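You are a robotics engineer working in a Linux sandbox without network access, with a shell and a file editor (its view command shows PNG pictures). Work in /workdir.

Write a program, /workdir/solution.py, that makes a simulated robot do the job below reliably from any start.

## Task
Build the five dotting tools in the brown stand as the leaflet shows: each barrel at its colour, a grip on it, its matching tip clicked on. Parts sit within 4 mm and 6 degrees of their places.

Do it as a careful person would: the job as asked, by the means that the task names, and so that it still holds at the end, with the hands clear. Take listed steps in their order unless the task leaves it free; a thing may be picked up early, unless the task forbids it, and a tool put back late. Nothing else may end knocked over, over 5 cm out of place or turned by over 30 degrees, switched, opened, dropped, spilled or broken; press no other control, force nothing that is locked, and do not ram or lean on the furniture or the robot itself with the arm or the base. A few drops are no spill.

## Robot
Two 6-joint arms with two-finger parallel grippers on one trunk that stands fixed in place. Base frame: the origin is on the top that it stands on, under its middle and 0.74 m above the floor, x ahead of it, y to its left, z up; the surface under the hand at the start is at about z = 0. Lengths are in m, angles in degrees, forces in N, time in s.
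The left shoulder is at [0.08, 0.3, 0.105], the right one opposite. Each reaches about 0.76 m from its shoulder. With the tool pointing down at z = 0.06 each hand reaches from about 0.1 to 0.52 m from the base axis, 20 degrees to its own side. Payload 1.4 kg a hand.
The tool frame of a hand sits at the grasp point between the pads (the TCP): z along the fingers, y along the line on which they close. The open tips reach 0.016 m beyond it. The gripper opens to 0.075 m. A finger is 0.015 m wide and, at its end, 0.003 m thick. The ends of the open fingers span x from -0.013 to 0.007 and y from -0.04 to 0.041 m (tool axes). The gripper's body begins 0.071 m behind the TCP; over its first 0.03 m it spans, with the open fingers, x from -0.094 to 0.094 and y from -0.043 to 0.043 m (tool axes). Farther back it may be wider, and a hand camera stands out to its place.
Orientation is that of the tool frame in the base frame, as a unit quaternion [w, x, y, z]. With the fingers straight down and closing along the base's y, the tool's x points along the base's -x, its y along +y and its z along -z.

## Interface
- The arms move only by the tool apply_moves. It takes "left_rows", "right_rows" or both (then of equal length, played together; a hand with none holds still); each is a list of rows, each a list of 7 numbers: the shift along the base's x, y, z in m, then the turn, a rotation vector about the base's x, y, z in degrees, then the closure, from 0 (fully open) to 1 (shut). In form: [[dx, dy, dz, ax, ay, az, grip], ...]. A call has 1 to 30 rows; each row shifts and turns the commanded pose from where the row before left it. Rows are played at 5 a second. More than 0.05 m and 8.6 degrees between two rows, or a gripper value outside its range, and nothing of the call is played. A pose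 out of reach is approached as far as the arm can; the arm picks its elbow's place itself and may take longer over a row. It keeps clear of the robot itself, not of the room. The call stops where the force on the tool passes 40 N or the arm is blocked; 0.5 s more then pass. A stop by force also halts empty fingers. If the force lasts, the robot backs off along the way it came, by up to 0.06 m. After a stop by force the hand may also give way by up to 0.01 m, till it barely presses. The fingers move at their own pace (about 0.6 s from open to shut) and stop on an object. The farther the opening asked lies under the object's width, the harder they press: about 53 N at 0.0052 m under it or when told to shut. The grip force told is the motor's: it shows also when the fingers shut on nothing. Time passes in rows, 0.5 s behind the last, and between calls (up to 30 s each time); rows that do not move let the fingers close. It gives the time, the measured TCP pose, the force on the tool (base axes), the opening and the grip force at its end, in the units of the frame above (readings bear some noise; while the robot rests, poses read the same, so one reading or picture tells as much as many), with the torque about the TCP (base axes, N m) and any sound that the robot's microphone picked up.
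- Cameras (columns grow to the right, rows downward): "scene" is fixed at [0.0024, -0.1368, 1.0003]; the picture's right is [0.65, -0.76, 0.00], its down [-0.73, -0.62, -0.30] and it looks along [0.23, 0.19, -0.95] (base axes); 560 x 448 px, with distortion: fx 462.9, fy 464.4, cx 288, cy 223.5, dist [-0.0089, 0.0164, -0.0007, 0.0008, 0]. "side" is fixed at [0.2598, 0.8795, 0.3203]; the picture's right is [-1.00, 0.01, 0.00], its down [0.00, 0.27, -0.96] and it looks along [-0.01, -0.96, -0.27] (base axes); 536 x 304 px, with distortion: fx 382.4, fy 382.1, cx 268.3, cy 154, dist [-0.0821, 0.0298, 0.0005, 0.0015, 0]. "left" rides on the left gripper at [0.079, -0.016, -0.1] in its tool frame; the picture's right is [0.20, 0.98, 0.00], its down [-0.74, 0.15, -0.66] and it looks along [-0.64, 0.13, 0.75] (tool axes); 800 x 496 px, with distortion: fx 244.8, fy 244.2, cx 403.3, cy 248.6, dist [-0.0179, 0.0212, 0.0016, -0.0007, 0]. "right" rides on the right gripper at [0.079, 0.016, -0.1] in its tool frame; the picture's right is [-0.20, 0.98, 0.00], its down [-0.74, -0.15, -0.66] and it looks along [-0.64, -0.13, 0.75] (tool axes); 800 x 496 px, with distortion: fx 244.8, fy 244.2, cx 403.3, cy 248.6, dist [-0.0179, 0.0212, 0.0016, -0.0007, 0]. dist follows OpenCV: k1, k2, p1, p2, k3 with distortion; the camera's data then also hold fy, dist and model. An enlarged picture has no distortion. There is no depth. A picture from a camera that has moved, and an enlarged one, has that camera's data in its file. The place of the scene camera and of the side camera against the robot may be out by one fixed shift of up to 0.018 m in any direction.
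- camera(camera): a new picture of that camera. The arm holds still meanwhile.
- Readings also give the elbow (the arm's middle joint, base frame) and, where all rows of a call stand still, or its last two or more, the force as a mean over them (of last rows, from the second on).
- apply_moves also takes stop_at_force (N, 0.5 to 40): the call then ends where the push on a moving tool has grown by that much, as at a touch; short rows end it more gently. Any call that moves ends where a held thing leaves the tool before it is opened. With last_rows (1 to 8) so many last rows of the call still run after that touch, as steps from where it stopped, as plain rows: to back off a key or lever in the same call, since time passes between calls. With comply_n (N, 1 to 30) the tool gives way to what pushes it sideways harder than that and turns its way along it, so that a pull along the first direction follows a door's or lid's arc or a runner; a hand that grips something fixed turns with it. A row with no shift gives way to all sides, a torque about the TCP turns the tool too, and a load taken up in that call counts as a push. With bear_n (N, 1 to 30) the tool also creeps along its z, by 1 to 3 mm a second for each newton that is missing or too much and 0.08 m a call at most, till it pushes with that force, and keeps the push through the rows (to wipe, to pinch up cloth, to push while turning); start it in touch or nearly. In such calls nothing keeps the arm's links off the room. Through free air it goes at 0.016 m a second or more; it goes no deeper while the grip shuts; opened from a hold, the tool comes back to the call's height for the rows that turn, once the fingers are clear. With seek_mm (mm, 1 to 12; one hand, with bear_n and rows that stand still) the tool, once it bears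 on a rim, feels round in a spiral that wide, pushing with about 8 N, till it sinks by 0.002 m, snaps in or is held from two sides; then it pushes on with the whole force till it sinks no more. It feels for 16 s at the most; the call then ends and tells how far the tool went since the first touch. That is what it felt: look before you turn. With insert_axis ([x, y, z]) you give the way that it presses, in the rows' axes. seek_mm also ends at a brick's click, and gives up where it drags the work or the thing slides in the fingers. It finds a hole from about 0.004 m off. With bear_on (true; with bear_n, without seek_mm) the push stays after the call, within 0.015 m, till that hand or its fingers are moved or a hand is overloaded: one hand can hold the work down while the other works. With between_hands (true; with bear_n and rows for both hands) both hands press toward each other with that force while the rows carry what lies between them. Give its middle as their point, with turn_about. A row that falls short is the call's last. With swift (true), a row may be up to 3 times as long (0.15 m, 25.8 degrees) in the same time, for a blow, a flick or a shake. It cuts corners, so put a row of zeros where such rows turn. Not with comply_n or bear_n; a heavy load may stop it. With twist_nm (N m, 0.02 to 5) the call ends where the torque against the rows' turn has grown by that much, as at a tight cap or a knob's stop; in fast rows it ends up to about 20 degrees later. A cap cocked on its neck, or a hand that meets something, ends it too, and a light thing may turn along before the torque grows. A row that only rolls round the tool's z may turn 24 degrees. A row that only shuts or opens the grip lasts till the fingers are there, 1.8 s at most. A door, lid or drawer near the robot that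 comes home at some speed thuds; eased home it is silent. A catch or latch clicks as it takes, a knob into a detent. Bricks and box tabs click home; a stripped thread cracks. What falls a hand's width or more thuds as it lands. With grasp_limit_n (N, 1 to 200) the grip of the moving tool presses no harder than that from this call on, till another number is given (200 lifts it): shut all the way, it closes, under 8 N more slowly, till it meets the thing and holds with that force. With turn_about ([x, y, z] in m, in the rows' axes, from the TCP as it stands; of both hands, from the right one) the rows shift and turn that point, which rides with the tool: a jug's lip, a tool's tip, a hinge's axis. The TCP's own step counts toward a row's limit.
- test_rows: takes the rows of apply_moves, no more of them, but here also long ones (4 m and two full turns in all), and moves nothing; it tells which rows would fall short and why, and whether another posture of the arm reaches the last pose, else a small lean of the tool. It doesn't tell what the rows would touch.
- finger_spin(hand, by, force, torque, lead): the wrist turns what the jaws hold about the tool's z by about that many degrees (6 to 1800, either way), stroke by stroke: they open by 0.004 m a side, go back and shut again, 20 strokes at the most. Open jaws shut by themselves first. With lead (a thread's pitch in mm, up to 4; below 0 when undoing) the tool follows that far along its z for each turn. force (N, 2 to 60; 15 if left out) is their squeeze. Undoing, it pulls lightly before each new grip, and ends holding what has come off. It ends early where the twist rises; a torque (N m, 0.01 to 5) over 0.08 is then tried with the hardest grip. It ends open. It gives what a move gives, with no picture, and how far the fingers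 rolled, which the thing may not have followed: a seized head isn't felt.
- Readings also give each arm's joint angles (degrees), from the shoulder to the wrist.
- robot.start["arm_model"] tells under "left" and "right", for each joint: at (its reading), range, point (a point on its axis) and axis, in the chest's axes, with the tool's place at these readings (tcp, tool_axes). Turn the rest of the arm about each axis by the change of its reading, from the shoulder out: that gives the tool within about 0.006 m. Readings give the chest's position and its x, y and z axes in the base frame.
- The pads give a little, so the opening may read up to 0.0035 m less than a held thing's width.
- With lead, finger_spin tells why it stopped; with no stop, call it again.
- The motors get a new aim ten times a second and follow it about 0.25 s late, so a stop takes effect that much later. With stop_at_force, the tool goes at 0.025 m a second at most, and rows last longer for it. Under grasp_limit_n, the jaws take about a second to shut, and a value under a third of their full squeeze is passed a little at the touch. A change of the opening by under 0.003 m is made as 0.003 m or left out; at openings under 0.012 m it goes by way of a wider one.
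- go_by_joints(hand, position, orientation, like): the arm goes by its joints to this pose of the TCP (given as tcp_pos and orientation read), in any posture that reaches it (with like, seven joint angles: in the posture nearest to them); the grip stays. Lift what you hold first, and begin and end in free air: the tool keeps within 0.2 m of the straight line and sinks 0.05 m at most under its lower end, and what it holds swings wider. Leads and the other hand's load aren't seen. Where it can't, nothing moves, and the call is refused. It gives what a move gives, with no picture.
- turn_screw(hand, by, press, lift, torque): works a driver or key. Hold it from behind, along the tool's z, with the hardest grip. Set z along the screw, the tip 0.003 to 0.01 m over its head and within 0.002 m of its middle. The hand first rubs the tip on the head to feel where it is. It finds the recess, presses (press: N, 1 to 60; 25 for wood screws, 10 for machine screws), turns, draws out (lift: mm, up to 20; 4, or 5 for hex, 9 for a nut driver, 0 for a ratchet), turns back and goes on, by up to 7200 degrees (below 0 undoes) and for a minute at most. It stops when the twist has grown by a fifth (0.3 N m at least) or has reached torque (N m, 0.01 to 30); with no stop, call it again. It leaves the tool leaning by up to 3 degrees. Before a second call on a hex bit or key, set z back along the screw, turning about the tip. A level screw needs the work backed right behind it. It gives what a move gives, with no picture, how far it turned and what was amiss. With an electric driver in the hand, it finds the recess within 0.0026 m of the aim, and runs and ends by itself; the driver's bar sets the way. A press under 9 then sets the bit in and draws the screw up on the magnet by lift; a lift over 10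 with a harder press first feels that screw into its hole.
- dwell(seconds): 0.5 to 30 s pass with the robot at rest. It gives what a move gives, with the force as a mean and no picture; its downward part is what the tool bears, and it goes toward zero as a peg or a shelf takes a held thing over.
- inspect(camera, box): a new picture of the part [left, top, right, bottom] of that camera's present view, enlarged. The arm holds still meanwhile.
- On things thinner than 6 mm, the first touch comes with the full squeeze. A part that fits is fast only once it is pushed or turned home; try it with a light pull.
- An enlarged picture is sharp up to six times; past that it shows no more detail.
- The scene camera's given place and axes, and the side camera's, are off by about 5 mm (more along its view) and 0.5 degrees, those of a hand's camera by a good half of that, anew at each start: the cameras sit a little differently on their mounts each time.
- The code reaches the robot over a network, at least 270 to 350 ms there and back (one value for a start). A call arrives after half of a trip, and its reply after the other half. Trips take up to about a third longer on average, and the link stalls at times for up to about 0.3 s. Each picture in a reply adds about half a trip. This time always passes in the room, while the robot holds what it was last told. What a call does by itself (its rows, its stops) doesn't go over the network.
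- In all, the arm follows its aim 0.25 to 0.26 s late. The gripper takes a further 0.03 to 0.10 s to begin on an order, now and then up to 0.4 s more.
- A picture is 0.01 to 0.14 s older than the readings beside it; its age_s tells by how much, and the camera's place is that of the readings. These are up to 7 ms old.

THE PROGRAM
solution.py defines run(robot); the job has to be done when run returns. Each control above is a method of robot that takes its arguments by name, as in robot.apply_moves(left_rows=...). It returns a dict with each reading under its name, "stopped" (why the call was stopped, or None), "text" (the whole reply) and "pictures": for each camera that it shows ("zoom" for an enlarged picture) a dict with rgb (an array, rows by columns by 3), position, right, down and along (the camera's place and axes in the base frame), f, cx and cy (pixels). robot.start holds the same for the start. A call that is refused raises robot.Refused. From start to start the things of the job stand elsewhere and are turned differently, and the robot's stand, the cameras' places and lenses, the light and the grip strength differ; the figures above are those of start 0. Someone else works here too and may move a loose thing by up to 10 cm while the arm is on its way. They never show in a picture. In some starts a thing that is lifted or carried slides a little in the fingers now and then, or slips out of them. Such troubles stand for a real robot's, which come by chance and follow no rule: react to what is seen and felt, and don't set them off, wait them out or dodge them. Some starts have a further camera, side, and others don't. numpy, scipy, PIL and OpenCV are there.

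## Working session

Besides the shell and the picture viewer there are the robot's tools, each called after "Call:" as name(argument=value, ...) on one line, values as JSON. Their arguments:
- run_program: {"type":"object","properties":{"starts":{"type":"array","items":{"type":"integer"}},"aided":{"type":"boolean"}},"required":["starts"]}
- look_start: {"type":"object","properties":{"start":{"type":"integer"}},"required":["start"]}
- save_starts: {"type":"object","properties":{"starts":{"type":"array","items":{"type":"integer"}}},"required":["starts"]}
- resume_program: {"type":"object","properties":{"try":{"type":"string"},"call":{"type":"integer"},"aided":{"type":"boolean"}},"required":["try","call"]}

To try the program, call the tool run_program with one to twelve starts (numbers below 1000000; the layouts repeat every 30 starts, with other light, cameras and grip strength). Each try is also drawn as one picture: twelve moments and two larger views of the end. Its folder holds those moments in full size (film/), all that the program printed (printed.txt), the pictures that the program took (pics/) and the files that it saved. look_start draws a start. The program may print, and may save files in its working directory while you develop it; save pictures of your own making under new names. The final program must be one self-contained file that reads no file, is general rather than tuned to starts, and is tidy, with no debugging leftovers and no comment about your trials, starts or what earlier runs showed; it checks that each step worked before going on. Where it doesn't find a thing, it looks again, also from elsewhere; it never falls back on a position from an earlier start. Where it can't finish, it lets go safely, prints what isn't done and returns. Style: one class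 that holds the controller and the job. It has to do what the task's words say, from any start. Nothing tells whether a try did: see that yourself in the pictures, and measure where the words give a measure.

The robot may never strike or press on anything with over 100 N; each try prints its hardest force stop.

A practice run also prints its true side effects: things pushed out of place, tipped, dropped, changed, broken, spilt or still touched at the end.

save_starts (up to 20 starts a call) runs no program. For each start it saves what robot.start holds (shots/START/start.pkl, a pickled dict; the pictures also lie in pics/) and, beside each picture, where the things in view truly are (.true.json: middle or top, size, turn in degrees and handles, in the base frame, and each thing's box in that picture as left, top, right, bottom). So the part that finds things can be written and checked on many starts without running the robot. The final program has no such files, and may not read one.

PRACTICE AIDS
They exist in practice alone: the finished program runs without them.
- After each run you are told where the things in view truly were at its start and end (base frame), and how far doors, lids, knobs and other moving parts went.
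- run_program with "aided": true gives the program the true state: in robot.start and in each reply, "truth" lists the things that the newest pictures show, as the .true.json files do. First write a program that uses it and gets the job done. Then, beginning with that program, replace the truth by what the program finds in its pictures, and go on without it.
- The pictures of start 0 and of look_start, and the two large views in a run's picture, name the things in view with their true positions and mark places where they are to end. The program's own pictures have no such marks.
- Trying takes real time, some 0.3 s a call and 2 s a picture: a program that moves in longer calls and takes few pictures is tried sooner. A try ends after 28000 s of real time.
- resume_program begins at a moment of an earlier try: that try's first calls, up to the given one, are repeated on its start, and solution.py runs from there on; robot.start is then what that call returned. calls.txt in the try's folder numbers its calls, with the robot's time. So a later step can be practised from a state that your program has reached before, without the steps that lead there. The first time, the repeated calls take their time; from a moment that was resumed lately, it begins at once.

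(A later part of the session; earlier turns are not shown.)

```bash
cd /workdir && cat src/00_head.py src/10_arm.py
```

```text
"""Builds the five dotting tools in the brown stand: the barrels, then the grips, then the tips.

Each arm is first calibrated against the stand. Parts are located by fitting their outlines to the
hand cameras' pictures, and each one is lined up with its seat in the pictures of both hands before
it is pushed home. Poses are 4x4 matrices in the base frame; a part's origin is the middle of the end
that points down in the finished tool, and its z is its axis.
"""
from itertools import permutations
from types import SimpleNamespace as Record

import cv2
import numpy as np
from scipy.linalg import block_diag
from scipy.sparse.csgraph import dijkstra
from scipy.spatial.distance import cdist
from scipy.spatial.transform import Rotation

MM = 0.001
DEG = np.pi / 180
AHEAD, LEFT, UP = np.eye(3)
POINTING_DOWN = np.diag([-1.0, 1.0, -1.0])
OTHER = {"left": "right", "right": "left"}
SIDE = {"left": 1, "right": -1}

# Colours as log(red / green) and log(blue / green), less those of the wooden board.
COLOURS = {"red": (0.58, 0.14), "yellow": (0.05, -0.58), "green": (-0.58, -0.16),
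           "blue": (-0.45, 0.53), "purple": (0.14, 0.66)}
GREY = np.array([-0.13, 0.24])
BACKGROUNDS = [(0.0, 0.0), (0.14, -0.1), GREY]

# Parts as (height, radius) along their axes; bores as (height, radius) of each open end.
PROFILES = {
    "barrel": MM * np.array([(0, 4.7), (0.8, 5.5), (74, 5.5), (74.01, 4.25), (111.3, 4.25), (112, 3.55)]),
    "grip": MM * np.array([(0, 6.4), (0.6, 6.9), (29.4, 6.9), (30, 6.4)]),
    "tip": MM * np.array([(0, 6.6), (0.4, 7), (12, 7), (25, 2.9)]),
}
BORES = {"barrel": [], "grip": [(0, 4.9 * MM), (30 * MM, 4.9 * MM)], "tip": [(0, 4.8 * MM)]}
PIN_LENGTH, PIN_RADIUS = 15 * MM, 2 * MM
# How a lying part slopes, and how high its middle then is: a barrel lies on the board or in the rack.
LYING_SLOPES = {"barrel": 0, "grip": 0, "tip": 0.22}
LYING_HEIGHTS = {"barrel": (5.5 * MM, 15 * MM), "grip": (7 * MM,), "tip": (6.7 * MM,)}
# Where a part's origin ends on its barrel, the heights at which it may be held, and the least height of a finger on it.
SEAT_HEIGHTS = {"barrel": 0, "grip": 74 * MM, "tip": 104 * MM}
HOLD_HEIGHTS = {"barrel": MM * np.array([84, 90]), "grip": MM * np.array([18, 23]), "tip": MM * np.array([7, 9.5, 10.5, 12])}
HOLD_WIDTHS = {"barrel": 8.5 * MM, "grip": 14 * MM, "tip": 14 * MM}
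LOWEST_HOLD = {"barrel": 75 * MM, "grip": 8 * MM, "tip": 2.3 * MM}

# The stand's origin is the top of its middle hole; its y runs along the row.
STAND_TOP, BOARD_TOP = 49 * MM, 9 * MM
HOLE_SPACING, HOLE_DEPTH = 46 * MM, 30 * MM
HOLE_RADIUS, CHAMFER_RADIUS, CHAMFER_DEPTH = 5.78 * MM, 6.78 * MM, 1.26 * MM
DOT_OFFSET, DOT_RADIUS = MM * np.array([-28, 0, 0.2]), 7.92 * MM
STAND_FAR_EDGE = 32.1 * MM
STAND_BOX = MM * np.array([(-46, -120, -40), (34, 120, 0)])
BOARD_BOXES = MM * np.array([[(-116, -400, -60), (184, 400, -40)],
                             [(-46, 160, -40), (-36, 370, -25)], [(6, 160, -40), (16, 370, -25)]])
LEAFLET_FOOT, LEAFLET_LEAN = MM * np.array([185, 0, -49]), 15 * DEG
LEAFLET_BOX = MM * np.array([(0, -300, 0), (100, 300, 330)])
POST_RADIUS = 55 * MM
BASE_BOXES = MM * np.array([[(-40, -100, 0), (40, 100, 22)], [(-38, -38, 0), (45, 38, 130)]])

# A finger in the tool frame: its flat side at FINGER_FLAT, and by z its sloping side and thickness.
FINGER_FLAT, FINGER_END = 6.5 * MM, 15.6 * MM
FINGER_Z = MM * np.array([-71, -52, -40, -10, 15.6])
FINGER_SLOPE = MM * np.array([-95, -95, -56, -28, -5])
FINGER_THICKNESS = MM * np.array([30, 28, 21.5, 7.4, 3])
FULL_OPENING, FINGER_GAP = 75 * MM, 6 * MM
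HOVER = 50 * MM
LINK_SPHERES, ARM_GAP, TRAVEL_GAP, TRAVEL_FLOOR = 12, 8 * MM, 12 * MM, 45 * MM
JOINT_WEIGHTS = np.array([1, 1, 1, 0.6, 0.6, 0.4])
SIGHT_STEPS = MM * np.r_[1:20:2, 20:60:4, 60:200:7]

# What is expected of an arm's errors: its joints' offsets, scales and sag per N m, its base, its camera's mounting.
JOINT_ERRORS, BASE_ERRORS, MOUNT_ERRORS = slice(0, 18), slice(18, 21), slice(21, 27)
ERROR_MEANS = np.r_[np.zeros(12), DEG * np.array([0, 0.07, 0.05, 0.4, 1.2, 1.2]), np.zeros(9)]
ERROR_SIZES = np.r_[DEG * np.array([0.5, 0.5, 0.5, 3, 2, 3]), np.full(6, 0.007),
                    DEG * np.array([0.01, 0.03, 0.08, 0.2, 0.6, 0.6]), np.full(6, 2.5 * MM), np.full(3, 0.3 * DEG)]
CALIBRATION_HEADINGS = [(0, 10), (10, 55), (55, 60), (45, 35), (75, 10), (30, 0), (-15, 25)]
# Spots to look at for parts, from the stand's first place; the first ones are where the parts are laid out.
SEARCH_SPOTS = MM * np.array([(0, 265), (-100, -130), (50, -200), (-100, -260), (50, -350), (-100, -390),
                              (-110, 30), (-110, 180), (110, 80), (110, -70), (130, 260), (0, 420), (-130, 340),
                              (0, -490), (150, -450), (160, -270), (0, 0), (-200, -100), (-200, 100)])
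LAID_OUT_SPOTS = 6
FIXED = 1e-12 * np.eye(6)


def among(thing, things):
    return any(thing is other for other in things)


def unit(v):
    return v / np.maximum(np.linalg.norm(v, axis=-1, keepdims=True), 1e-12)


def turn(vector):
    """The rotation matrices of rotation vectors."""
    vector = np.asarray(vector, float)
    return Rotation.from_rotvec(vector.reshape(-1, 3)).as_matrix().reshape(vector.shape + (3,))


def turn_vector(matrix):
    return Rotation.from_matrix(matrix).as_rotvec()


def pose(rotation, position):
    rotation, position = np.asarray(rotation), np.asarray(position)
    result = np.zeros(np.broadcast_shapes(rotation.shape[:-2], position.shape[:-1]) + (4, 4))
    result[..., :3, :3], result[..., :3, 3], result[..., 3, 3] = rotation, position, 1
    return result


def pose_along(axis, position):
    """A pose whose z is the axis; if that lies flat, its x points down."""
    x = unit(np.cross(LEFT if abs(axis[2]) > 0.8 else np.cross(UP, axis), axis))
    return pose(np.column_stack([x, np.cross(axis, x), axis]), position)


def place(frame, points):
    """Points given in a frame, in the frame's parent."""
    return np.asarray(points) @ np.swapaxes(frame[..., :3, :3], -1, -2) + (
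        frame[..., None, :3, 3] if frame.ndim > 2 else frame[:3, 3])


def within(frame, points):
    """Points given in a frame's parent, in the frame."""
    return (points - frame[:3, 3]) @ frame[:3, :3]


def shifted(frame, shift):
    return pose(frame[..., :3, :3], frame[..., :3, 3] + shift)


def twisted(frame, twist):
    """A frame shifted by twist[:3] and turned about its origin by twist[3:]."""
    return pose(turn(twist[..., 3:]) @ frame[..., :3, :3], frame[..., :3, 3] + twist[..., :3])


def twist_between(start, end):
    rotation = end[..., :3, :3] @ np.swapaxes(start[..., :3, :3], -1, -2)
    return np.concatenate([end[..., :3, 3] - start[..., :3, 3], turn_vector(rotation)], -1)


def carry(lever):
    """Restates a twist about one point as a twist about a point this much farther on."""
    result = np.eye(6)
    result[:3, 3:] = np.cross(np.eye(3), lever).T
    return result


def spread(shift, angle, axes=np.eye(3)):
    """The covariance of a twist from its standard deviations along and about the axes."""
    both = np.kron(np.eye(2), axes)
    return both @ np.diag(np.r_[np.broadcast_to(shift, 3), np.broadcast_to(angle, 3)] ** 2) @ both.T


def heading(azimuth, pitch):
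    """Tool axes for fingers that are raised by pitch from straight down toward the azimuth."""
    return turn(np.multiply.outer(azimuth, UP)) @ turn(np.multiply.outer(pitch, -LEFT)) @ POINTING_DOWN


def grid(*axes):
    return [a.ravel() for a in np.meshgrid(*axes, indexing="ij")]


def circle(count):
    angle = np.linspace(0, 2 * np.pi, count, endpoint=False)
    return np.column_stack([np.cos(angle), np.sin(angle), np.zeros(count)])


def outside_distance(excess):
    """The signed distance to a solid from the amounts by which a point passes each of its limits."""
    return np.linalg.norm(np.maximum(excess, 0), axis=-1) + np.minimum(excess.max(-1), 0)


def box_distance(points, box):
    return outside_distance(np.maximum(box[0] - points, points - box[1]))


def part_distance(points, part):
    local = within(part.pose, points)
    height, radius = local[..., 2], np.hypot(local[..., 0], local[..., 1])
    profile = PROFILES[part.kind]
    length = profile[-1, 0] + (PIN_LENGTH if part.kind == "tip" else 0)
    surface = np.interp(height, *profile.T, right=PIN_RADIUS if part.kind == "tip" else None)
    return outside_distance(np.stack([radius - surface, np.maximum(-height, height - length)], -1))


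def part_spheres(kind):
    """Spheres (x, y, z, radius) in a part's frame that stand for it."""
    profile = PROFILES[kind]
    heights = np.arange(4 * MM, profile[-1, 0] + (PIN_LENGTH if kind == "tip" else 0), 7 * MM)
    return np.column_stack([0 * heights, 0 * heights, heights, np.interp(heights, *profile.T)])


def part_points(part):
    """Points all over a part's surface."""
    return place(part.pose, np.vstack([r * circle(12) + h * UP for h, r in PROFILES[part.kind]]))


def middle(part):
    return place(part.pose, PROFILES[part.kind][-1, 0] / 2 * UP)


def grasps(kind):
    """Poses of the tool in a part's frame, their pitches, depths and heights, and which leave its lower end free."""
    pitch, depth, height = grid(DEG * np.r_[-112:-60:10, -20:60:10, 57:115:5], MM * np.array([3.5, 5, 7, 10]),
                                HOLD_HEIGHTS[kind])
    rotation = heading(0 * pitch, pitch)
    lowest = height - FINGER_FLAT * np.sin(pitch) - depth * np.cos(pitch)
    tools = pose(rotation, np.outer(height, UP) - rotation[:, :, 2] * (FINGER_END - depth)[:, None])
    return tools, pitch, depth, height, (lowest > LOWEST_HOLD[kind]) & (pitch >= 0) & (pitch < 95 * DEG)


def hand_distance(points, opening):
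    """The distance from points in the tool frame to the fingers and the gripper's body."""
    x, y, z = points[..., 0], np.abs(points[..., 1]) - opening / 2, points[..., 2]
    fingers = np.stack([np.maximum(x - FINGER_FLAT, 0.7 * (np.interp(z, FINGER_Z, FINGER_SLOPE) - x)),
                        np.maximum(-y, y - np.interp(z, FINGER_Z, FINGER_THICKNESS)),
                        np.maximum(z - FINGER_END, FINGER_Z[0] - z)], -1)
    body = MM * np.array([(-95, -45, -200), (8, 45, -68)])
    return np.minimum(outside_distance(fingers), box_distance(points, body))


def hand_spheres(opening, camera):
    """Spheres (x, y, z, radius) in the tool frame that stand for the hand."""
    spheres = []
    for z, count in ((14, 3), (10, 3), (4, 3), (-4, 3), (-14, 3), (-26, 3), (-40, 3), (-58, 4)):
        radius = np.interp(z * MM, FINGER_Z, FINGER_THICKNESS) / 2
        slope = np.interp(z * MM, FINGER_Z, FINGER_SLOPE)
        for x in np.linspace(FINGER_FLAT - radius, slope + radius, count):
            spheres += [(x, side * (opening / 2 + radius), z * MM, radius) for side in (-1, 1)]
    spheres += [(-90 * MM, side * (opening / 2 + y * MM), -57 * MM, 6 * MM) for side in (-1, 1) for y in (6, 22)]
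    spheres += [(x * MM, y * MM, -78 * MM, 18 * MM) for x in (-9, -44, -79) for y in (-29, 0, 29)]
    spheres += [(-44 * MM, 0, z * MM, 32 * MM) for z in (-115, -150)] + [(-44 * MM, 0, -185 * MM, 42 * MM)]
    spheres += [(x * MM, camera[1], -118 * MM, 9 * MM) for x in (10, 32, 54)]
    return np.array(spheres + [(*(camera + MM * np.array([5, 0, -6])), 18 * MM)])


def part_outline(part, eye):
    """The edges that a part shows to an eye, as (points, tangents, outward directions, look inside)."""
    eye = within(part.pose, eye)
    profile = PROFILES[part.kind]
    closed = np.vstack([(0, 0), profile, (profile[-1, 0], 0)])
    normals = unit(np.diff(closed, axis=0) * (1, -1))
    ring = circle(40)
    facing = [(ring @ eye - r) * n_r + (eye[2] - h) * n_h for (h, r), (n_r, n_h) in zip(closed, normals)]
    pieces = []
    for k, (h, r) in enumerate(profile):
        rim = ring[(facing[k] > 0) != (facing[k + 1] > 0)]
        n_r, n_h = normals[k] + normals[k + 1]
        if normals[k + 1, 1] >= normals[k, 1] and (k == 0 or h - profile[k - 1, 0] > 0.1 * MM):
            pieces.append((r * rim + h * UP, np.cross(UP, rim), n_r * rim + n_h * UP))
    for (h0, r0), (h1, r1), (n_r, n_h) in zip(profile, profile[1:], normals[1:]):
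        cosine = (r0 * n_r - (eye[2] - h0) * n_h) / max(n_r * np.hypot(*eye[:2]), 1e-9)
        if h1 - h0 > 2 * MM and abs(cosine) < 1:
            along = np.linspace(0.03, 0.97, int(min((h1 - h0) / MM, 40)))[:, None]
            for angle in np.arctan2(eye[1], eye[0]) + np.arccos(cosine) * np.array([-1, 1]):
                radial = np.array([np.cos(angle), np.sin(angle), 0])
                low, line = r0 * radial + h0 * UP, (r1 - r0) * radial + (h1 - h0) * UP
                pieces.append((low + along * line, 0 * along + line, 0 * along + radial))
    edges = [(*map(np.vstack, zip(*pieces)), part.colour)]
    for h, r in BORES[part.kind]:
        if unit(eye - h * UP)[2] * (1 if h else -1) > 0.3:
            edges.append((r * ring + h * UP, np.cross(UP, ring), ring, "dark"))
    return edges


def stand_outline(stand, eye):
    """The colour dots, the dark parts of the holes and the stand's far edge."""
    eye = within(stand.pose, eye)
    ring = circle(28)
    edges = []
    for colour, hole in stand.holes.items():
        edges.append((hole + DOT_OFFSET + DOT_RADIUS * ring, np.cross(UP, ring), ring, colour))
        drift = (eye - hole) * (1, 1, 0) * CHAMFER_DEPTH / eye[2]
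        low = ring[np.linalg.norm(HOLE_RADIUS * ring + drift, axis=1) < CHAMFER_RADIUS - 0.1 * MM]
        high = ring[np.linalg.norm(CHAMFER_RADIUS * ring - drift, axis=1) < HOLE_RADIUS - 0.1 * MM]
        both = np.vstack([low, high])
        points = hole + np.vstack([HOLE_RADIUS * low - CHAMFER_DEPTH * UP, CHAMFER_RADIUS * high])
        edges.append((points, np.cross(UP, both), both, "dark"))
    if eye[2] < STAND_FAR_EDGE - eye[0]:
        along = np.linspace(-0.11, 0.11, 50)[:, None]
        edges.append((STAND_FAR_EDGE * AHEAD + along * LEFT, 0 * along + LEFT, 0 * along + AHEAD, "dark"))
    return edges


def finger_outline(fingers, eye):
    """The ends of the open fingers, as the hand's own camera sees them."""
    along = np.linspace(0, 1, 12)[:, None]
    edges = []
    for side in (-1, 1):
        pieces = []
        for start, end, outward in (((5.5, 0.5, 15.2), (5.5, 2.3, 15.2), (1, 0, 1)),
                                    ((3.5, 0, 15.2), (-3.7, 0, 15.2), (0, -1, 0)),
                                    ((-6.4, 0, 13.7), (-18.5, 0, 0), (0, -1, 0)),
                                    ((6.3, 2.9, 12), (6.3, 5, 0), (0, 1, 0))):
            start, end, outward = MM * np.array([start, end, outward]) * (1, side, 1)
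            start, end = start + side * fingers.opening / 2 * LEFT, end + side * fingers.opening / 2 * LEFT
            pieces.append((start + along * (end - start), 0 * along + end - start, 0 * along + outward))
        edges.append((*map(np.vstack, zip(*pieces)), "dark"))
    return edges


OUTLINES = {"stand": stand_outline, "fingers": finger_outline, **dict.fromkeys(PROFILES, part_outline)}


def chroma(rgb):
    light = np.log(rgb + 8)
    return light[..., [0, 2]] - light[..., [1]]


def project(view, points):
    local = within(view.pose, points)
    return local[..., :2] / np.maximum(local[..., 2:], MM) * view.focal + view.centre


def sight(view, pixels):
    """The directions in which a view's pixels look."""
    flat = (np.asarray(pixels, float) - view.centre) / view.focal
    return np.concatenate([flat, np.ones_like(flat[..., :1])], -1) @ view.pose[:3, :3].T


def on_level(view, pixels, height):
    rays = sight(view, pixels)
    return view.pose[:3, 3] + rays * (height - view.pose[2, 3]) / np.minimum(rays[..., 2:], -1e-3)


def sample(image, pixels):
    return cv2.remap(image, pixels.astype(np.float32), None, cv2.INTER_LINEAR, borderMode=cv2.BORDER_REPLICATE)


def membership(view, colour):
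    """How surely each pixel has the colour, from 0 to 1."""
    if colour not in view.members:
        def distance(point):
            return cv2.magnitude(*cv2.split(view.chroma - np.float32(point)))
        rivals = BACKGROUNDS + [point for name, point in COLOURS.items() if name != colour]
        lead = np.minimum.reduce([distance(point) for point in rivals]) - distance(COLOURS[colour])
        view.members[colour] = np.clip(0.5 + lead / 0.3, 0, 1)
    return view.members[colour]


def patches(view, colour):
    """The pixels of each patch of a colour. White is what is greyer than its surroundings and not dark."""
    if colour in COLOURS:
        return blobs(membership(view, colour) > 0.5, 40)
    greyness = np.uint8(np.clip(view.chroma @ np.float32(unit(GREY)) * 300 + 100, 0, 255))
    lead = (np.float32(greyness) - cv2.medianBlur(greyness, 101)) / 300
    coloured = np.maximum.reduce([membership(view, name) for name in COLOURS]) > 0.5
    green = view.rgb[..., 1]
    possible = (cv2.dilate(np.uint8(coloured), np.ones((7, 7))) == 0) & (green > 0.45 * np.median(green))
    return [pixels for least in (0.07, 0.13) for pixels in blobs(possible & (lead > least), 120)]


def edge_strength(view, look, pixels, normals, gap):
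    """From 0 to 1, how well the picture shows an edge here with the given look on its inner side."""
    image = membership(view, look) if look in COLOURS else view.light
    step = sample(image, pixels + gap * normals) - sample(image, pixels - gap * normals)
    if look in COLOURS:
        return np.clip(-step / 0.7, 0, 1)
    if look == "dark":
        return np.clip(step.mean(-1) / 0.25, 0, 1)
    return np.clip((np.linalg.norm(step, axis=-1) + 2 * step.std(-1) - 0.04) / 0.16, 0, 1)


def blobs(mask, least):
    """The pixels (column, row) of each patch of a mask that has at least so many."""
    count, labels, stats, _ = cv2.connectedComponentsWithStats(mask.astype(np.uint8))
    return [np.argwhere(labels == k)[:, ::-1] for k in range(1, count) if stats[k, cv2.CC_STAT_AREA] >= least]


class DottingToolBuilder:
    """The robot's controller and the job."""

    def __init__(self, robot):
        self.robot = robot
        self.readings = dict(robot.start)
        self.arms = {hand: self.describe_arm(hand) for hand in SIDE}
        self.covariance = block_diag(*(self.error_spread(hand) for hand in SIDE),
                                     spread(MM * np.array([15, 15, 1]), DEG * np.array([0.05, 0.05, 3])))
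        self.stand = self.board = None
        self.parts = []
        self.random = np.random.default_rng(0)

    # ----- The arms' geometry -----

    def describe_arm(self, hand):
        model, picture = self.readings["arm_model"][hand], self.readings["pictures"][hand]
        moving = [k for k, (low, high) in enumerate(model["range"]) if high > low]
        chest = np.array(self.readings["chest position"])
        points, axes = np.array(model["point"])[moving] + chest, unit(np.array(model["axis"])[moving])
        tool = pose(Rotation.from_matrix(np.transpose(model["tool_axes"])).as_matrix(), model["tcp"] + chest)
        wrist = points[5] + axes[5] * ((points[4] - points[5]) @ axes[5])
        in_plane = [np.hypot(*(p - points[0])[:2]) + 1j * p[2] for p in (*points[1:4], wrist)]
        height, width = picture["rgb"].shape[:2]
        board = cv2.blur(picture["rgb"][:height // 3, width // 3:3 * width // 4].astype(np.float32), (3, 3))
        mount = np.linalg.inv(self.read_pose(hand)) @ self.read_camera(picture)
        return Record(points=points, axes=axes, tool=tool, wrist=within(tool, wrist),
                      at=np.array(model["at"])[moving] * DEG, limits=np.array(model["range"])[moving] * DEG,
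                      shoulder=in_plane[0], links=np.diff(in_plane), read_mount=mount, mount=mount,
                      focal=picture["f"], centre=np.array([picture["cx"], picture["cy"]]),
                      size=np.array([width, height]), wood=np.median(chroma(board), axis=(0, 1)),
                      slots=np.arange(len(ERROR_MEANS)) + len(ERROR_MEANS) * list(SIDE).index(hand),
                      errors=ERROR_MEANS.copy(), closure=0.0, held=None, in_hand=None)

    def error_spread(self, hand):
        """The covariance of an arm's errors. Its readings are zeroed on the tool's place at the start."""
        arm = self.arms[hand]
        mix = np.diag(ERROR_SIZES)
        mix[BASE_ERRORS, :6] = -np.cross(arm.axes, arm.tool[:3, 3] - arm.points).T * ERROR_SIZES[:6]
        return mix @ mix.T

    @staticmethod
    def read_camera(picture):
        axes = np.column_stack([picture["right"], picture["down"], picture["along"]])
        return pose(Rotation.from_matrix(axes).as_matrix(), picture["position"])

    def read_pose(self, hand):
        w, x, y, z = self.readings[hand + "_orientation"]
        return pose(Rotation.from_quat([x, y, z, w]).as_matrix(), self.readings[hand + "_tcp_pos"])

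    def joints(self, hand):
        """The joint readings, taken from the tool's pose, which is told more finely."""
        return self.inverse(hand, self.read_pose(hand))[0][0]

    def opening(self, hand):
        return self.readings[hand + "_opening"]

    def forward(self, hand, joints):
        """The tool's pose as it would be read, and a point on and the direction of each joint's axis."""
        arm = self.arms[hand]
        joints = np.atleast_2d(joints)
        frame = np.tile(np.eye(4), (len(joints), 1, 1))
        points, axes = [], []
        for point, axis, change in zip(arm.points, arm.axes, (joints - arm.at).T):
            points.append(frame[:, :3, :3] @ point + frame[:, :3, 3])
            axes.append(frame[:, :3, :3] @ axis)
            rotation = turn(np.outer(change, axis))
            frame = frame @ pose(rotation, point - rotation @ point)
        return frame @ arm.tool, np.stack(points, 1), np.stack(axes, 1)

    def inverse(self, hand, poses):
        """The joint angles at which these poses are read, and how far they are inside their limits."""
        arm = self.arms[hand]
        poses = np.concatenate([arm.tool[None], np.reshape(poses, (-1, 4, 4))])
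        wrist = poses[:, :3, :3] @ arm.wrist + poses[:, :3, 3] - arm.points[0] * (1, 1, 0)
        swing = np.arctan2(wrist[:, 1], wrist[:, 0])
        rest = turn(np.outer(-swing, UP)) @ poses[:, :3, :3] @ POINTING_DOWN
        pitch = np.arctan2(rest[:, 0, 2], rest[:, 2, 2])
        yaw, roll = -np.arcsin(np.clip(rest[:, 1, 2], -1, 1)), np.arctan2(rest[:, 1, 0], rest[:, 1, 1])
        upper, fore, last = arm.links
        span = (np.hypot(wrist[:, 0], wrist[:, 1]) + 1j * wrist[:, 2] - arm.shoulder
                - last * np.exp(-1j * (pitch - pitch[0])))
        cosine = (abs(span) ** 2 - abs(upper) ** 2 - abs(fore) ** 2) / (2 * abs(upper) * abs(fore))
        elbow = np.arccos(np.clip(cosine, -1, 1))
        elbow -= elbow[0]
        shoulder = np.angle((upper + fore * np.exp(-1j * elbow)) / span)
        angles = np.column_stack([swing, shoulder, elbow, pitch - shoulder - elbow, yaw, roll])
        senses = np.sign(arm.axes[range(6), [2, 1, 1, 1, 0, 2]])
        joints = (arm.at + senses * (angles - angles[0]))[1:]
        margin = np.minimum(joints - arm.limits[:, 0], arm.limits[:, 1] - joints).min(1)
        return joints, np.where(abs(cosine[1:]) < 0.97, margin, -1)

    def error_factors(self, hand, joints):
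        """By how much each joint is off for a unit of its offset, of its scale's error and of its sag."""
        tools, points, axes = self.forward(hand, joints)
        hand_middle = place(tools, [(-0.044, 0, -0.1)])[:, 0]
        torque = np.zeros(points.shape[:2])
        for mass, where, carried_by in ((1.1, points[:, 2], 2), (0.9, points[:, 3], 3),
                                        (0.6, points[:, 4], 4), (0.7, hand_middle, 6)):
            moment = np.cross(where[:, None] - points, -9.8 * mass * UP)
            torque[:, :carried_by] += (moment * axes).sum(-1)[:, :carried_by]
        return np.stack([np.ones_like(torque), np.atleast_2d(joints) - self.arms[hand].at, torque], 1)

    def joint_errors(self, hand, joints):
        return (self.error_factors(hand, joints) * self.arms[hand].errors[JOINT_ERRORS].reshape(3, 6)).sum(1)

    def true_forward(self, hand, joints):
        """As forward, but where the arm truly is, as well as the calibration knows."""
        tools, points, axes = self.forward(hand, joints + self.joint_errors(hand, joints))
        shift = self.arms[hand].errors[BASE_ERRORS]
        return shifted(tools, shift), points + shift, axes

    def tool_pose(self, hand):
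        return self.true_forward(hand, self.joints(hand))[0][0]

    def reach(self, hand, poses):
        """The joint readings at which the tool truly has these poses, and their margins."""
        true, margin = self.inverse(hand, shifted(poses, -self.arms[hand].errors[BASE_ERRORS]))
        joints = true - self.joint_errors(hand, true - self.joint_errors(hand, true))
        limits = self.arms[hand].limits
        return joints, np.where(margin == -1, -1, np.minimum(joints - limits[:, 0], limits[:, 1] - joints).min(1))
```

```bash
cd /workdir && cat src/20_vision.py src/30_motion.py
```

```text
    # ----- Pictures -----

    def camera_model(self, hand, joints):
        """Where a camera is expected, how each unknown of the calibration twists it, and what is left to chance."""
        arm = self.arms[hand]
        tool, points, axes = (value[0] for value in self.true_forward(hand, joints))
        camera = tool @ arm.mount
        motion = np.hstack([np.cross(axes, camera[:3, 3] - points), axes]).T
        terms = np.zeros((6, len(self.covariance)))
        terms[:, arm.slots] = np.hstack([*(motion * factors for factors in self.error_factors(hand, joints)[0]),
                                         np.eye(6, 3), np.kron(np.eye(2), tool[:3, :3])])
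        if self.stand:
            terms[:, -6:] = -carry(camera[:3, 3] - self.stand.pose[:3, 3])
        return camera, terms, spread(0.3 * MM, 0.1 * DEG) + (0.12 * DEG) ** 2 * motion @ motion.T

    def make_view(self, hand, picture):
        arm = self.arms[hand]
        read = self.read_camera(picture)
        joints = self.inverse(hand, read @ np.linalg.inv(arm.read_mount))[0][0]
        camera, terms, noise = self.camera_model(hand, joints)
        rgb = cv2.GaussianBlur(picture["rgb"].astype(np.float32), (0, 0), 0.8)
        return Record(hand=hand, read=read, joints=joints, pose=camera, spread=terms @ self.covariance @ terms.T + noise,
                      focal=picture["f"], centre=np.array([picture["cx"], picture["cy"]]), size=np.array(rgb.shape[1::-1]),
                      hands=[(self.tool_pose(name), self.opening(name)) for name in self.arms],
                      rgb=rgb, light=np.log(rgb + 8), chroma=chroma(rgb) - np.float32(arm.wood), members={})

    def photograph(self, hand, points, border):
        """An enlarged picture of the points and so much around them."""
        arm = self.arms[hand]
        wide = Record(pose=self.tool_pose(hand) @ arm.mount, focal=arm.focal, centre=arm.centre)
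        points = np.reshape(points, (-1, 3))
        pixels = project(wide, points)
        border = border * arm.focal / np.linalg.norm(points - wide.pose[:3, 3], axis=1, keepdims=True)
        low, high = (np.clip(end, 0, arm.size) for end in ((pixels - border).min(0), (pixels + border).max(0)))
        half = np.clip(((high - low) / arm.size).max(), 1 / 6, 1) * arm.size / 2
        centre = np.clip((low + high) / 2, half, arm.size - half)
        reply = self.robot.inspect(camera=hand, box=np.r_[centre - half, centre + half].round().astype(int).tolist())
        return self.make_view(hand, reply["pictures"]["zoom"])

    def seen_tool(self, view):
        """The pose of the tool that goes with a view of its own camera."""
        return view.pose @ np.linalg.inv(self.arms[view.hand].mount)

    def sight_clearance(self, eye, points, hands, skip=()):
        """By how much the lines from an eye to the points miss the parts, the stand and the hands."""
        offset = eye[..., None, :] - points
        length = np.linalg.norm(offset, axis=-1, keepdims=True)
        steps = np.minimum(SIGHT_STEPS, 0.9 * length)
        samples = points[..., None, :] + (offset / length)[..., None, :] * steps[..., None]
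        distances = [hand_distance(within(tool, samples), opening) for tool, opening in hands]
        distances += [part_distance(samples, part) for part in self.parts if not among(part, skip)]
        if self.stand and not among(self.stand, skip):
            distances.append(box_distance(within(self.stand.pose, samples), STAND_BOX) + MM)
        return np.min(distances + [np.ones(samples.shape[:-1])], axis=(0, -1))

    def edges(self, view, body):
        """The body's edges in the picture, without those that something hides."""
        eye = view.pose[:3, 3]
        found = []
        for points, tangents, outward, look in OUTLINES[body.kind](body, eye):
            points, axes = place(body.pose, points), body.pose[:3, :3]
            across = np.cross(tangents @ axes.T, points - eye)
            across *= np.sign((across * (outward @ axes.T)).sum(1, keepdims=True))
            normals, pixels = unit(across @ view.pose[:3, :2]), project(view, points)
            shown = ((pixels > 3) & (pixels < view.size - 4)).all(1)
            if body.kind != "fingers" and shown.any():
                shown[shown] = self.sight_clearance(eye, points[shown], view.hands, [body]) > 0.6 * MM
            if shown.sum() >= 4:
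                scale = view.focal / np.median(within(view.pose, points)[:, 2])
                found.append(Record(points=points[shown], pixels=pixels[shown], normals=normals[shown],
                                    look=look, scale=scale))
        return found

    @staticmethod
    def best_shift(view, edges, reach):
        """The shift within reach that lays the edges best on the picture, and their strengths there."""
        gap = max(1.5, 0.5 * MM * edges[0].scale, reach * edges[0].scale / 18)
        steps = np.arange(0, reach * edges[0].scale + gap / 2, gap)
        shifts = np.column_stack(grid(*[np.r_[-steps[:0:-1], steps]] * 2))
        strengths = np.hstack([edge_strength(view, e.look, e.pixels + shifts[:, None], e.normals, 1.2 * gap)
                               for e in edges])
        best = np.argmax(strengths.mean(1) - 0.03 * np.linalg.norm(shifts, axis=1) / (reach * edges[0].scale))
        return shifts[best], strengths[best]

    @staticmethod
    def find_edge(view, edge, reach):
        """How many pixels outward from each point of the edge the picture shows it, and how clearly."""
        gap = max(1.5, reach / 6)
        offsets = np.linspace(-reach, reach, 33)
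        pixels = edge.pixels[:, None] + offsets[:, None] * edge.normals[:, None]
        normals = edge.normals[:, None]
        strength = edge_strength(view, edge.look, pixels, normals, 1.4 * gap)
        slope = np.linalg.norm(sample(view.rgb, pixels + gap / 2 * normals)
                               - sample(view.rgb, pixels - gap / 2 * normals), axis=-1)
        score = strength * np.sqrt(slope) * np.exp(-0.5 * (offsets / reach) ** 2)
        peak = score.argmax(1)
        rows = np.arange(len(peak))
        weights = np.maximum(slope - 0.6 * slope[rows, peak, None], 0) + 1e-9
        weights *= np.abs(offsets - offsets[peak, None]) <= gap
        return weights @ offsets / weights.sum(1), strength[rows, peak]

    def fit(self, views, bodies, spreads, reach):
        """Moves the views and the bodies, within their spreads, till the outlines lie on the pictures.

        Returns the share of each body's outline (columns) that each picture (rows) bears out.
        """
        things = [*views, *bodies]
        priors = [thing.pose for thing in things]
        stiffness = block_diag(*(np.linalg.inv(s) for s in [view.spread for view in views] + spreads))
        support = np.zeros((len(views), len(bodies)))
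        for search in (None, None, 1.6 * MM, 1.6 * MM, 0.8 * MM, 0.8 * MM, 0.4 * MM, 0.3 * MM):
            rows, misses, trusts, sizes = [], [], [], []
            for v, view in enumerate(views):
                for b, body in enumerate(bodies):
                    edges = self.edges(view, body)
                    borne_out = []
                    for k, edge in enumerate(edges):
                        if search:
                            pixels = max(2.5, search * edge.scale)
                            miss, trust = self.find_edge(view, edge, pixels)
                        else:
                            if body.kind == "stand" and edge.look == "dark":
                                continue
                            if body.kind not in PROFILES or k == 0:
                                shift, strength = self.best_shift(view, edges if body.kind in PROFILES else [edge], reach)
                            pixels = 3 * MM * edge.scale
                            miss, trust = edge.normals @ shift, np.full(len(edge.pixels), strength.mean() ** 4)
                        local = within(view.pose, edge.points)
                        gradient = np.column_stack([edge.normals, -(edge.normals * local[:, :2]).sum(1) / local[:, 2]])
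                        gradient = (gradient * view.focal / local[:, 2:]) @ view.pose[:3, :3].T
                        row = np.zeros((len(miss), len(things), 6))
                        for index, sense in ((v, -1), (len(views) + b, 1)):
                            lever = edge.points - things[index].pose[:3, 3]
                            row[:, index] = sense * np.hstack([gradient, np.cross(lever, gradient)])
                        rows.append(row.reshape(len(miss), -1))
                        misses.append(miss)
                        trusts.append(trust)
                        sizes.append(np.full(len(miss), pixels / 3))
                        borne_out.append(trust * (np.abs(miss) < max(1.2, 0.22 * MM * edge.scale)))
                    support[v, b] = np.concatenate(borne_out).mean() if borne_out else 0
            if not rows:
                break
            rows, misses, trusts, sizes = map(np.concatenate, (rows, misses, trusts, sizes))
            strayed = np.concatenate([twist_between(prior, thing.pose) for prior, thing in zip(priors, things)])
            step = np.zeros_like(strayed)
            for slack in (3, 2, 1, 1):
                weights = trusts / (1 + ((misses - rows @ step) / (slack * sizes)) ** 2) / (2 * sizes) ** 2
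                covariance = np.linalg.inv((rows.T * weights) @ rows + stiffness)
                step = covariance @ ((rows.T * weights) @ misses - stiffness @ strayed)
            for k, thing in enumerate(things):
                own = slice(6 * k, 6 * k + 6)
                thing.pose, thing.doubt = twisted(thing.pose, step[own]), covariance[own, own]
            reach = max(reach / 2, 2 * MM)
        return support


    # ----- Keeping clear -----

    def spheres(self, hand, joints, opening, laden=False):
        """The centres (by posture) and radii of spheres for the hand, its load if laden, and last the arm's links."""
        arm = self.arms[hand]
        tools, points, _ = self.true_forward(hand, joints)
        local = hand_spheres(opening, arm.mount[:3, 3])
        if laden and arm.held:
            load = part_spheres(arm.held.kind)
            local = np.vstack([local, np.column_stack([place(arm.in_hand, load[:, :3]), load[:, 3]])])
        links = [points[:, 4], points[:, 3]]
        links += [points[:, k] + share * (points[:, k + 1] - points[:, k])
                  for k in (2, 1) for share in (0.8, 0.6, 0.4, 0.2, 0)]
        centres = np.concatenate([place(tools, local[:, :3]), np.stack(links, 1)], 1)
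        return centres, np.r_[local[:, 3], np.full(LINK_SPHERES, 42 * MM)]

    def other_arm(self, hand):
        other = OTHER[hand]
        centres, radii = self.spheres(other, self.joints(other), self.opening(other), laden=True)
        return centres[0], radii

    def room_distance(self, points, skip=()):
        """The distance from points to the table, the post, the board with what it bears, and the parts."""
        distances = [points[..., 2], np.hypot(points[..., 0], points[..., 1]) - POST_RADIUS]
        if self.stand:
            distances.append(box_distance(within(self.stand.pose, points), STAND_BOX))
            local = within(self.stand.pose if self.board is None else self.board, points)
            distances += [box_distance(local, box) for box in BOARD_BOXES]
            leaflet = (local - LEAFLET_FOOT) @ turn(LEAFLET_LEAN * LEFT)
            distances.append(box_distance(leaflet, LEAFLET_BOX) - 5 * MM)
        result = np.min(distances, axis=0)
        for part in self.parts:
            if not among(part, skip):
                near = np.abs(points - middle(part)).max(-1) < (0.11 if part.kind == "barrel" else 0.07)
                result[near] = np.minimum(result[near], part_distance(points[near], part))
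        return result

    def clearance(self, hand, joints, opening, skip=(), arm_spheres=None, floor=None):
        """How far each posture keeps from the room, from the arm's own base and from the other arm's spheres.

        With a floor, the hand is on its way: it and its load keep above that height too.
        """
        arm = self.arms[hand]
        centres, radii = self.spheres(hand, joints, opening, laden=floor is not None)
        distance = self.room_distance(centres, [*skip, arm.held])
        own = centres[:, :-LINK_SPHERES]
        base = arm.points[0] * (1, 1, 0) + arm.errors[BASE_ERRORS]
        limits = [box_distance(own - base, box) - 6 * MM for box in BASE_BOXES]
        limits += [np.linalg.norm(own - centres[:, [k]], axis=-1) - 42 * MM for k in range(-5, 0)]
        distance[:, :-LINK_SPHERES] = np.min([distance[:, :-LINK_SPHERES], *limits], axis=0)
        if arm_spheres:
            apart = (cdist(centres.reshape(-1, 3), arm_spheres[0]) - arm_spheres[1]).min(1)
            distance = np.minimum(distance, apart.reshape(distance.shape) - ARM_GAP)
        if floor is not None:
            distance = np.minimum(distance, centres[..., 2] - floor)
        return (distance - radii).min(1)

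    def plan_path(self, hand, goal):
        """Postures that lead to the goal by straight moves of the joints, or None."""
        arm, start = self.arms[hand], self.joints(hand)
        others, opening = self.other_arm(hand), self.opening(hand)

        def clearance(joints):
            return self.clearance(hand, joints, opening, arm_spheres=others, floor=TRAVEL_FLOOR)

        ends = np.array([start, goal])
        at_ends = clearance(ends) - 2 * MM

        def free(joints):
            needed = (at_ends + 0.03 * cdist(joints * JOINT_WEIGHTS, ends * JOINT_WEIGHTS)).min(1)
            return clearance(joints) > np.minimum(needed, TRAVEL_GAP)

        def free_between(a, b):
            return free(np.linspace(a, b, 3 + int(np.linalg.norm((b - a) * JOINT_WEIGHTS) / 0.02))).all()

        if free_between(start, goal):
            return ends
        tools = self.forward(hand, ends)[0]
        moved = [shifted(tools, rise * UP - back * tools[:, :3, 2]) for rise in (0, 0.03, 0.06, 0.1, 0.15)
                 for back in (0, 0.04, 0.08)]
        raised, margins = self.inverse(hand, np.concatenate(moved[1:]))
        mixed = start + self.random.uniform(size=(250, 6)) * (goal - start)
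        mixed += self.random.normal(size=(250, 6)) * self.random.uniform(0.05, 0.5, (250, 1))
        nodes = np.vstack([raised[margins > 0], np.clip(mixed, *(arm.limits + (3 * DEG, -3 * DEG)).T)])
        nodes = np.vstack([ends, nodes[free(nodes)]])
        costs, checked = cdist(nodes * JOINT_WEIGHTS, nodes * JOINT_WEIGHTS) + 0.15, set()
        for _ in range(400):
            lengths, before = dijkstra(costs, indices=0, return_predecessors=True)
            if np.isinf(lengths[1]):
                break
            route = [1]
            while route[0]:
                route.insert(0, before[route[0]])
            for leg in set(zip(route, route[1:])) - checked:
                if not free_between(*nodes[list(leg)]):
                    costs[leg] = np.inf
                    break
                checked.add(leg)
            else:
                return nodes[route]
        return None

    # ----- Moving -----

    def play(self, hand, twists, **options):
        """Plays twists as rows. Returns why they were stopped, if they were."""
        arm = self.arms[hand]
        rows = [[*twist[:3].tolist(), *(twist[3:] / DEG).tolist(), arm.closure] for twist in twists]
        for chunk in np.array_split(np.arange(len(rows)), -(-len(rows) // 30)):
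            reply = self.robot.apply_moves(**{hand + "_rows": [rows[k] for k in chunk]}, **options)
            self.readings.update(reply)
            if arm.held:
                arm.held.pose = self.tool_pose(hand) @ arm.in_hand
            if reply["stopped"]:
                return reply["stopped"]
        return None

    def set_opening(self, hand, opening, **options):
        closure = float(np.clip(1 - opening / FULL_OPENING, 0, 1))
        if closure != self.arms[hand].closure:
            self.arms[hand].closure = closure
            self.play(hand, np.zeros((1, 6)), **options)

    def glide(self, hand, target, step=15 * MM, **options):
        """Moves the tool in a straight line to a true pose. Returns why it was stopped, if it was."""
        twist = twist_between(self.read_pose(hand), self.forward(hand, self.reach(hand, target)[0])[0][0])
        count = int(1 + max(np.linalg.norm(twist[:3]) / step, np.linalg.norm(twist[3:]) / (4 * DEG)))
        return self.play(hand, np.tile(twist / count, (count, 1)), **options)

    def travel(self, hand, goal, make_way=True):
        """Takes the arm to a posture through free air; the other arm makes way if it has to."""
        if np.abs(goal - self.joints(hand)).max() < 0.7 * DEG:
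            return
        if make_way:
            self.make_way(hand, goal)
        path = self.plan_path(hand, goal)
        if path is None and make_way:
            self.rest(OTHER[hand])
            path = self.plan_path(hand, goal)
        if path is None:
            raise RuntimeError(f"the {hand} arm finds no free way")
        twists = []
        for start, end in zip(path, path[1:]):
            tools = self.forward(hand, np.linspace(start, end, 200))[0]
            shifts, turns = np.linalg.norm(twist_between(tools[:-1], tools[1:]).reshape(-1, 2, 3), axis=2).T
            covered = np.r_[0, np.cumsum(np.maximum(shifts / (32 * MM), turns / (7.8 * DEG)))]
            speeds = np.r_[0, 0.5, np.ones(int(covered[-1])), 0.5]
            shares = np.interp(np.cumsum(speeds) / speeds.sum() * covered[-1], covered, np.linspace(0, 1, 200))
            tools = self.forward(hand, start + np.outer(shares, end - start))[0]
            twists += list(twist_between(tools[:-1], tools[1:]))
        stopped = self.play(hand, twists)
        missed = twist_between(self.read_pose(hand), self.forward(hand, goal)[0][0])
        if stopped or np.linalg.norm(missed[:3]) > 20 * MM:
            raise RuntimeError(f"the {hand} arm did not get there: {stopped}")

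    def make_way(self, hand, postures):
        """Sends the other arm to its rest if it is where this arm has to be."""
        centres, radii = self.spheres(hand, postures, self.opening(hand), laden=True)
        others, other_radii = self.other_arm(hand)
        apart = (cdist(centres.reshape(-1, 3), others) - other_radii).min(1).reshape(-1, len(radii)) - radii
        if apart.min() < ARM_GAP:
            self.rest(OTHER[hand])

    def rest(self, hand):
        goal = self.reach(hand, pose(heading(0, 30 * DEG), (0.33, 0.33 * SIDE[hand], 0.22)))[0][0]
        self.travel(hand, goal, make_way=False)

    def viewpoint(self, hand, points, cost, distances=(0.14, 0.22), hands=(), arm_spheres=None, skip=()):
        """The posture, the present one or another, from which the hand's camera sees the points at the least cost.

        The cost is a function of the tools' poses and of the directions from the points to the camera.
        """
        arm, count, uniform = self.arms[hand], 6000, self.random.uniform
        points = np.reshape(points, (-1, 3))
        target = points.mean(0)
        rotations = heading(uniform(-np.pi, np.pi, count), uniform(-30, 85, count) * DEG)
        looks = unit(np.column_stack([uniform(-0.45, 0, count), uniform(-0.7, 0.7, count), np.ones(count)]))
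        reaches = arm.mount[:3, 3] + looks * uniform(*distances, (count, 1))
        tools = pose(rotations, target - np.einsum("nij,nj->ni", rotations, reaches))
        joints, margins = self.reach(hand, tools)
        joints = np.vstack([self.joints(hand), joints[margins > 4 * DEG]])
        tools = np.concatenate([self.tool_pose(hand)[None], tools[margins > 4 * DEG]])
        cameras = tools @ arm.mount
        eyes = cameras[:, :3, 3]
        local = place(np.linalg.inv(cameras), points)
        pixels = local[..., :2] / np.maximum(local[..., 2:], MM) * arm.focal + arm.centre
        costs = cost(tools, unit(eyes - target)) + 0.3 * np.linalg.norm((joints - joints[0]) * JOINT_WEIGHTS, axis=1)
        costs += 2 * ((pixels < 12) | (pixels > arm.size - 12)).any(-1).mean(-1)
        costs += 3 * np.linalg.norm(eyes - target, axis=1)
        costs[0] -= 0.25
        best, least = None, np.inf
        for batch in np.array_split(np.argsort(costs), 1 + len(costs) // 60):
            if costs[batch[0]] > least:
                break
            clear = self.clearance(hand, joints[batch], self.opening(hand), (), arm_spheres, TRAVEL_FLOOR - 15 * MM)
            for k in batch[clear > np.where(batch == 0, 4 * MM, 8 * MM)]:
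                if costs[k] < least:
                    sights = self.sight_clearance(eyes[k], points, [(tools[k], self.opening(hand)), *hands], skip)
                    total = costs[k] + 3 * np.clip(1 - sights / MM, 0, 1).mean()
                    best, least = (joints[k], total) if total < least else (best, least)
        return best
```

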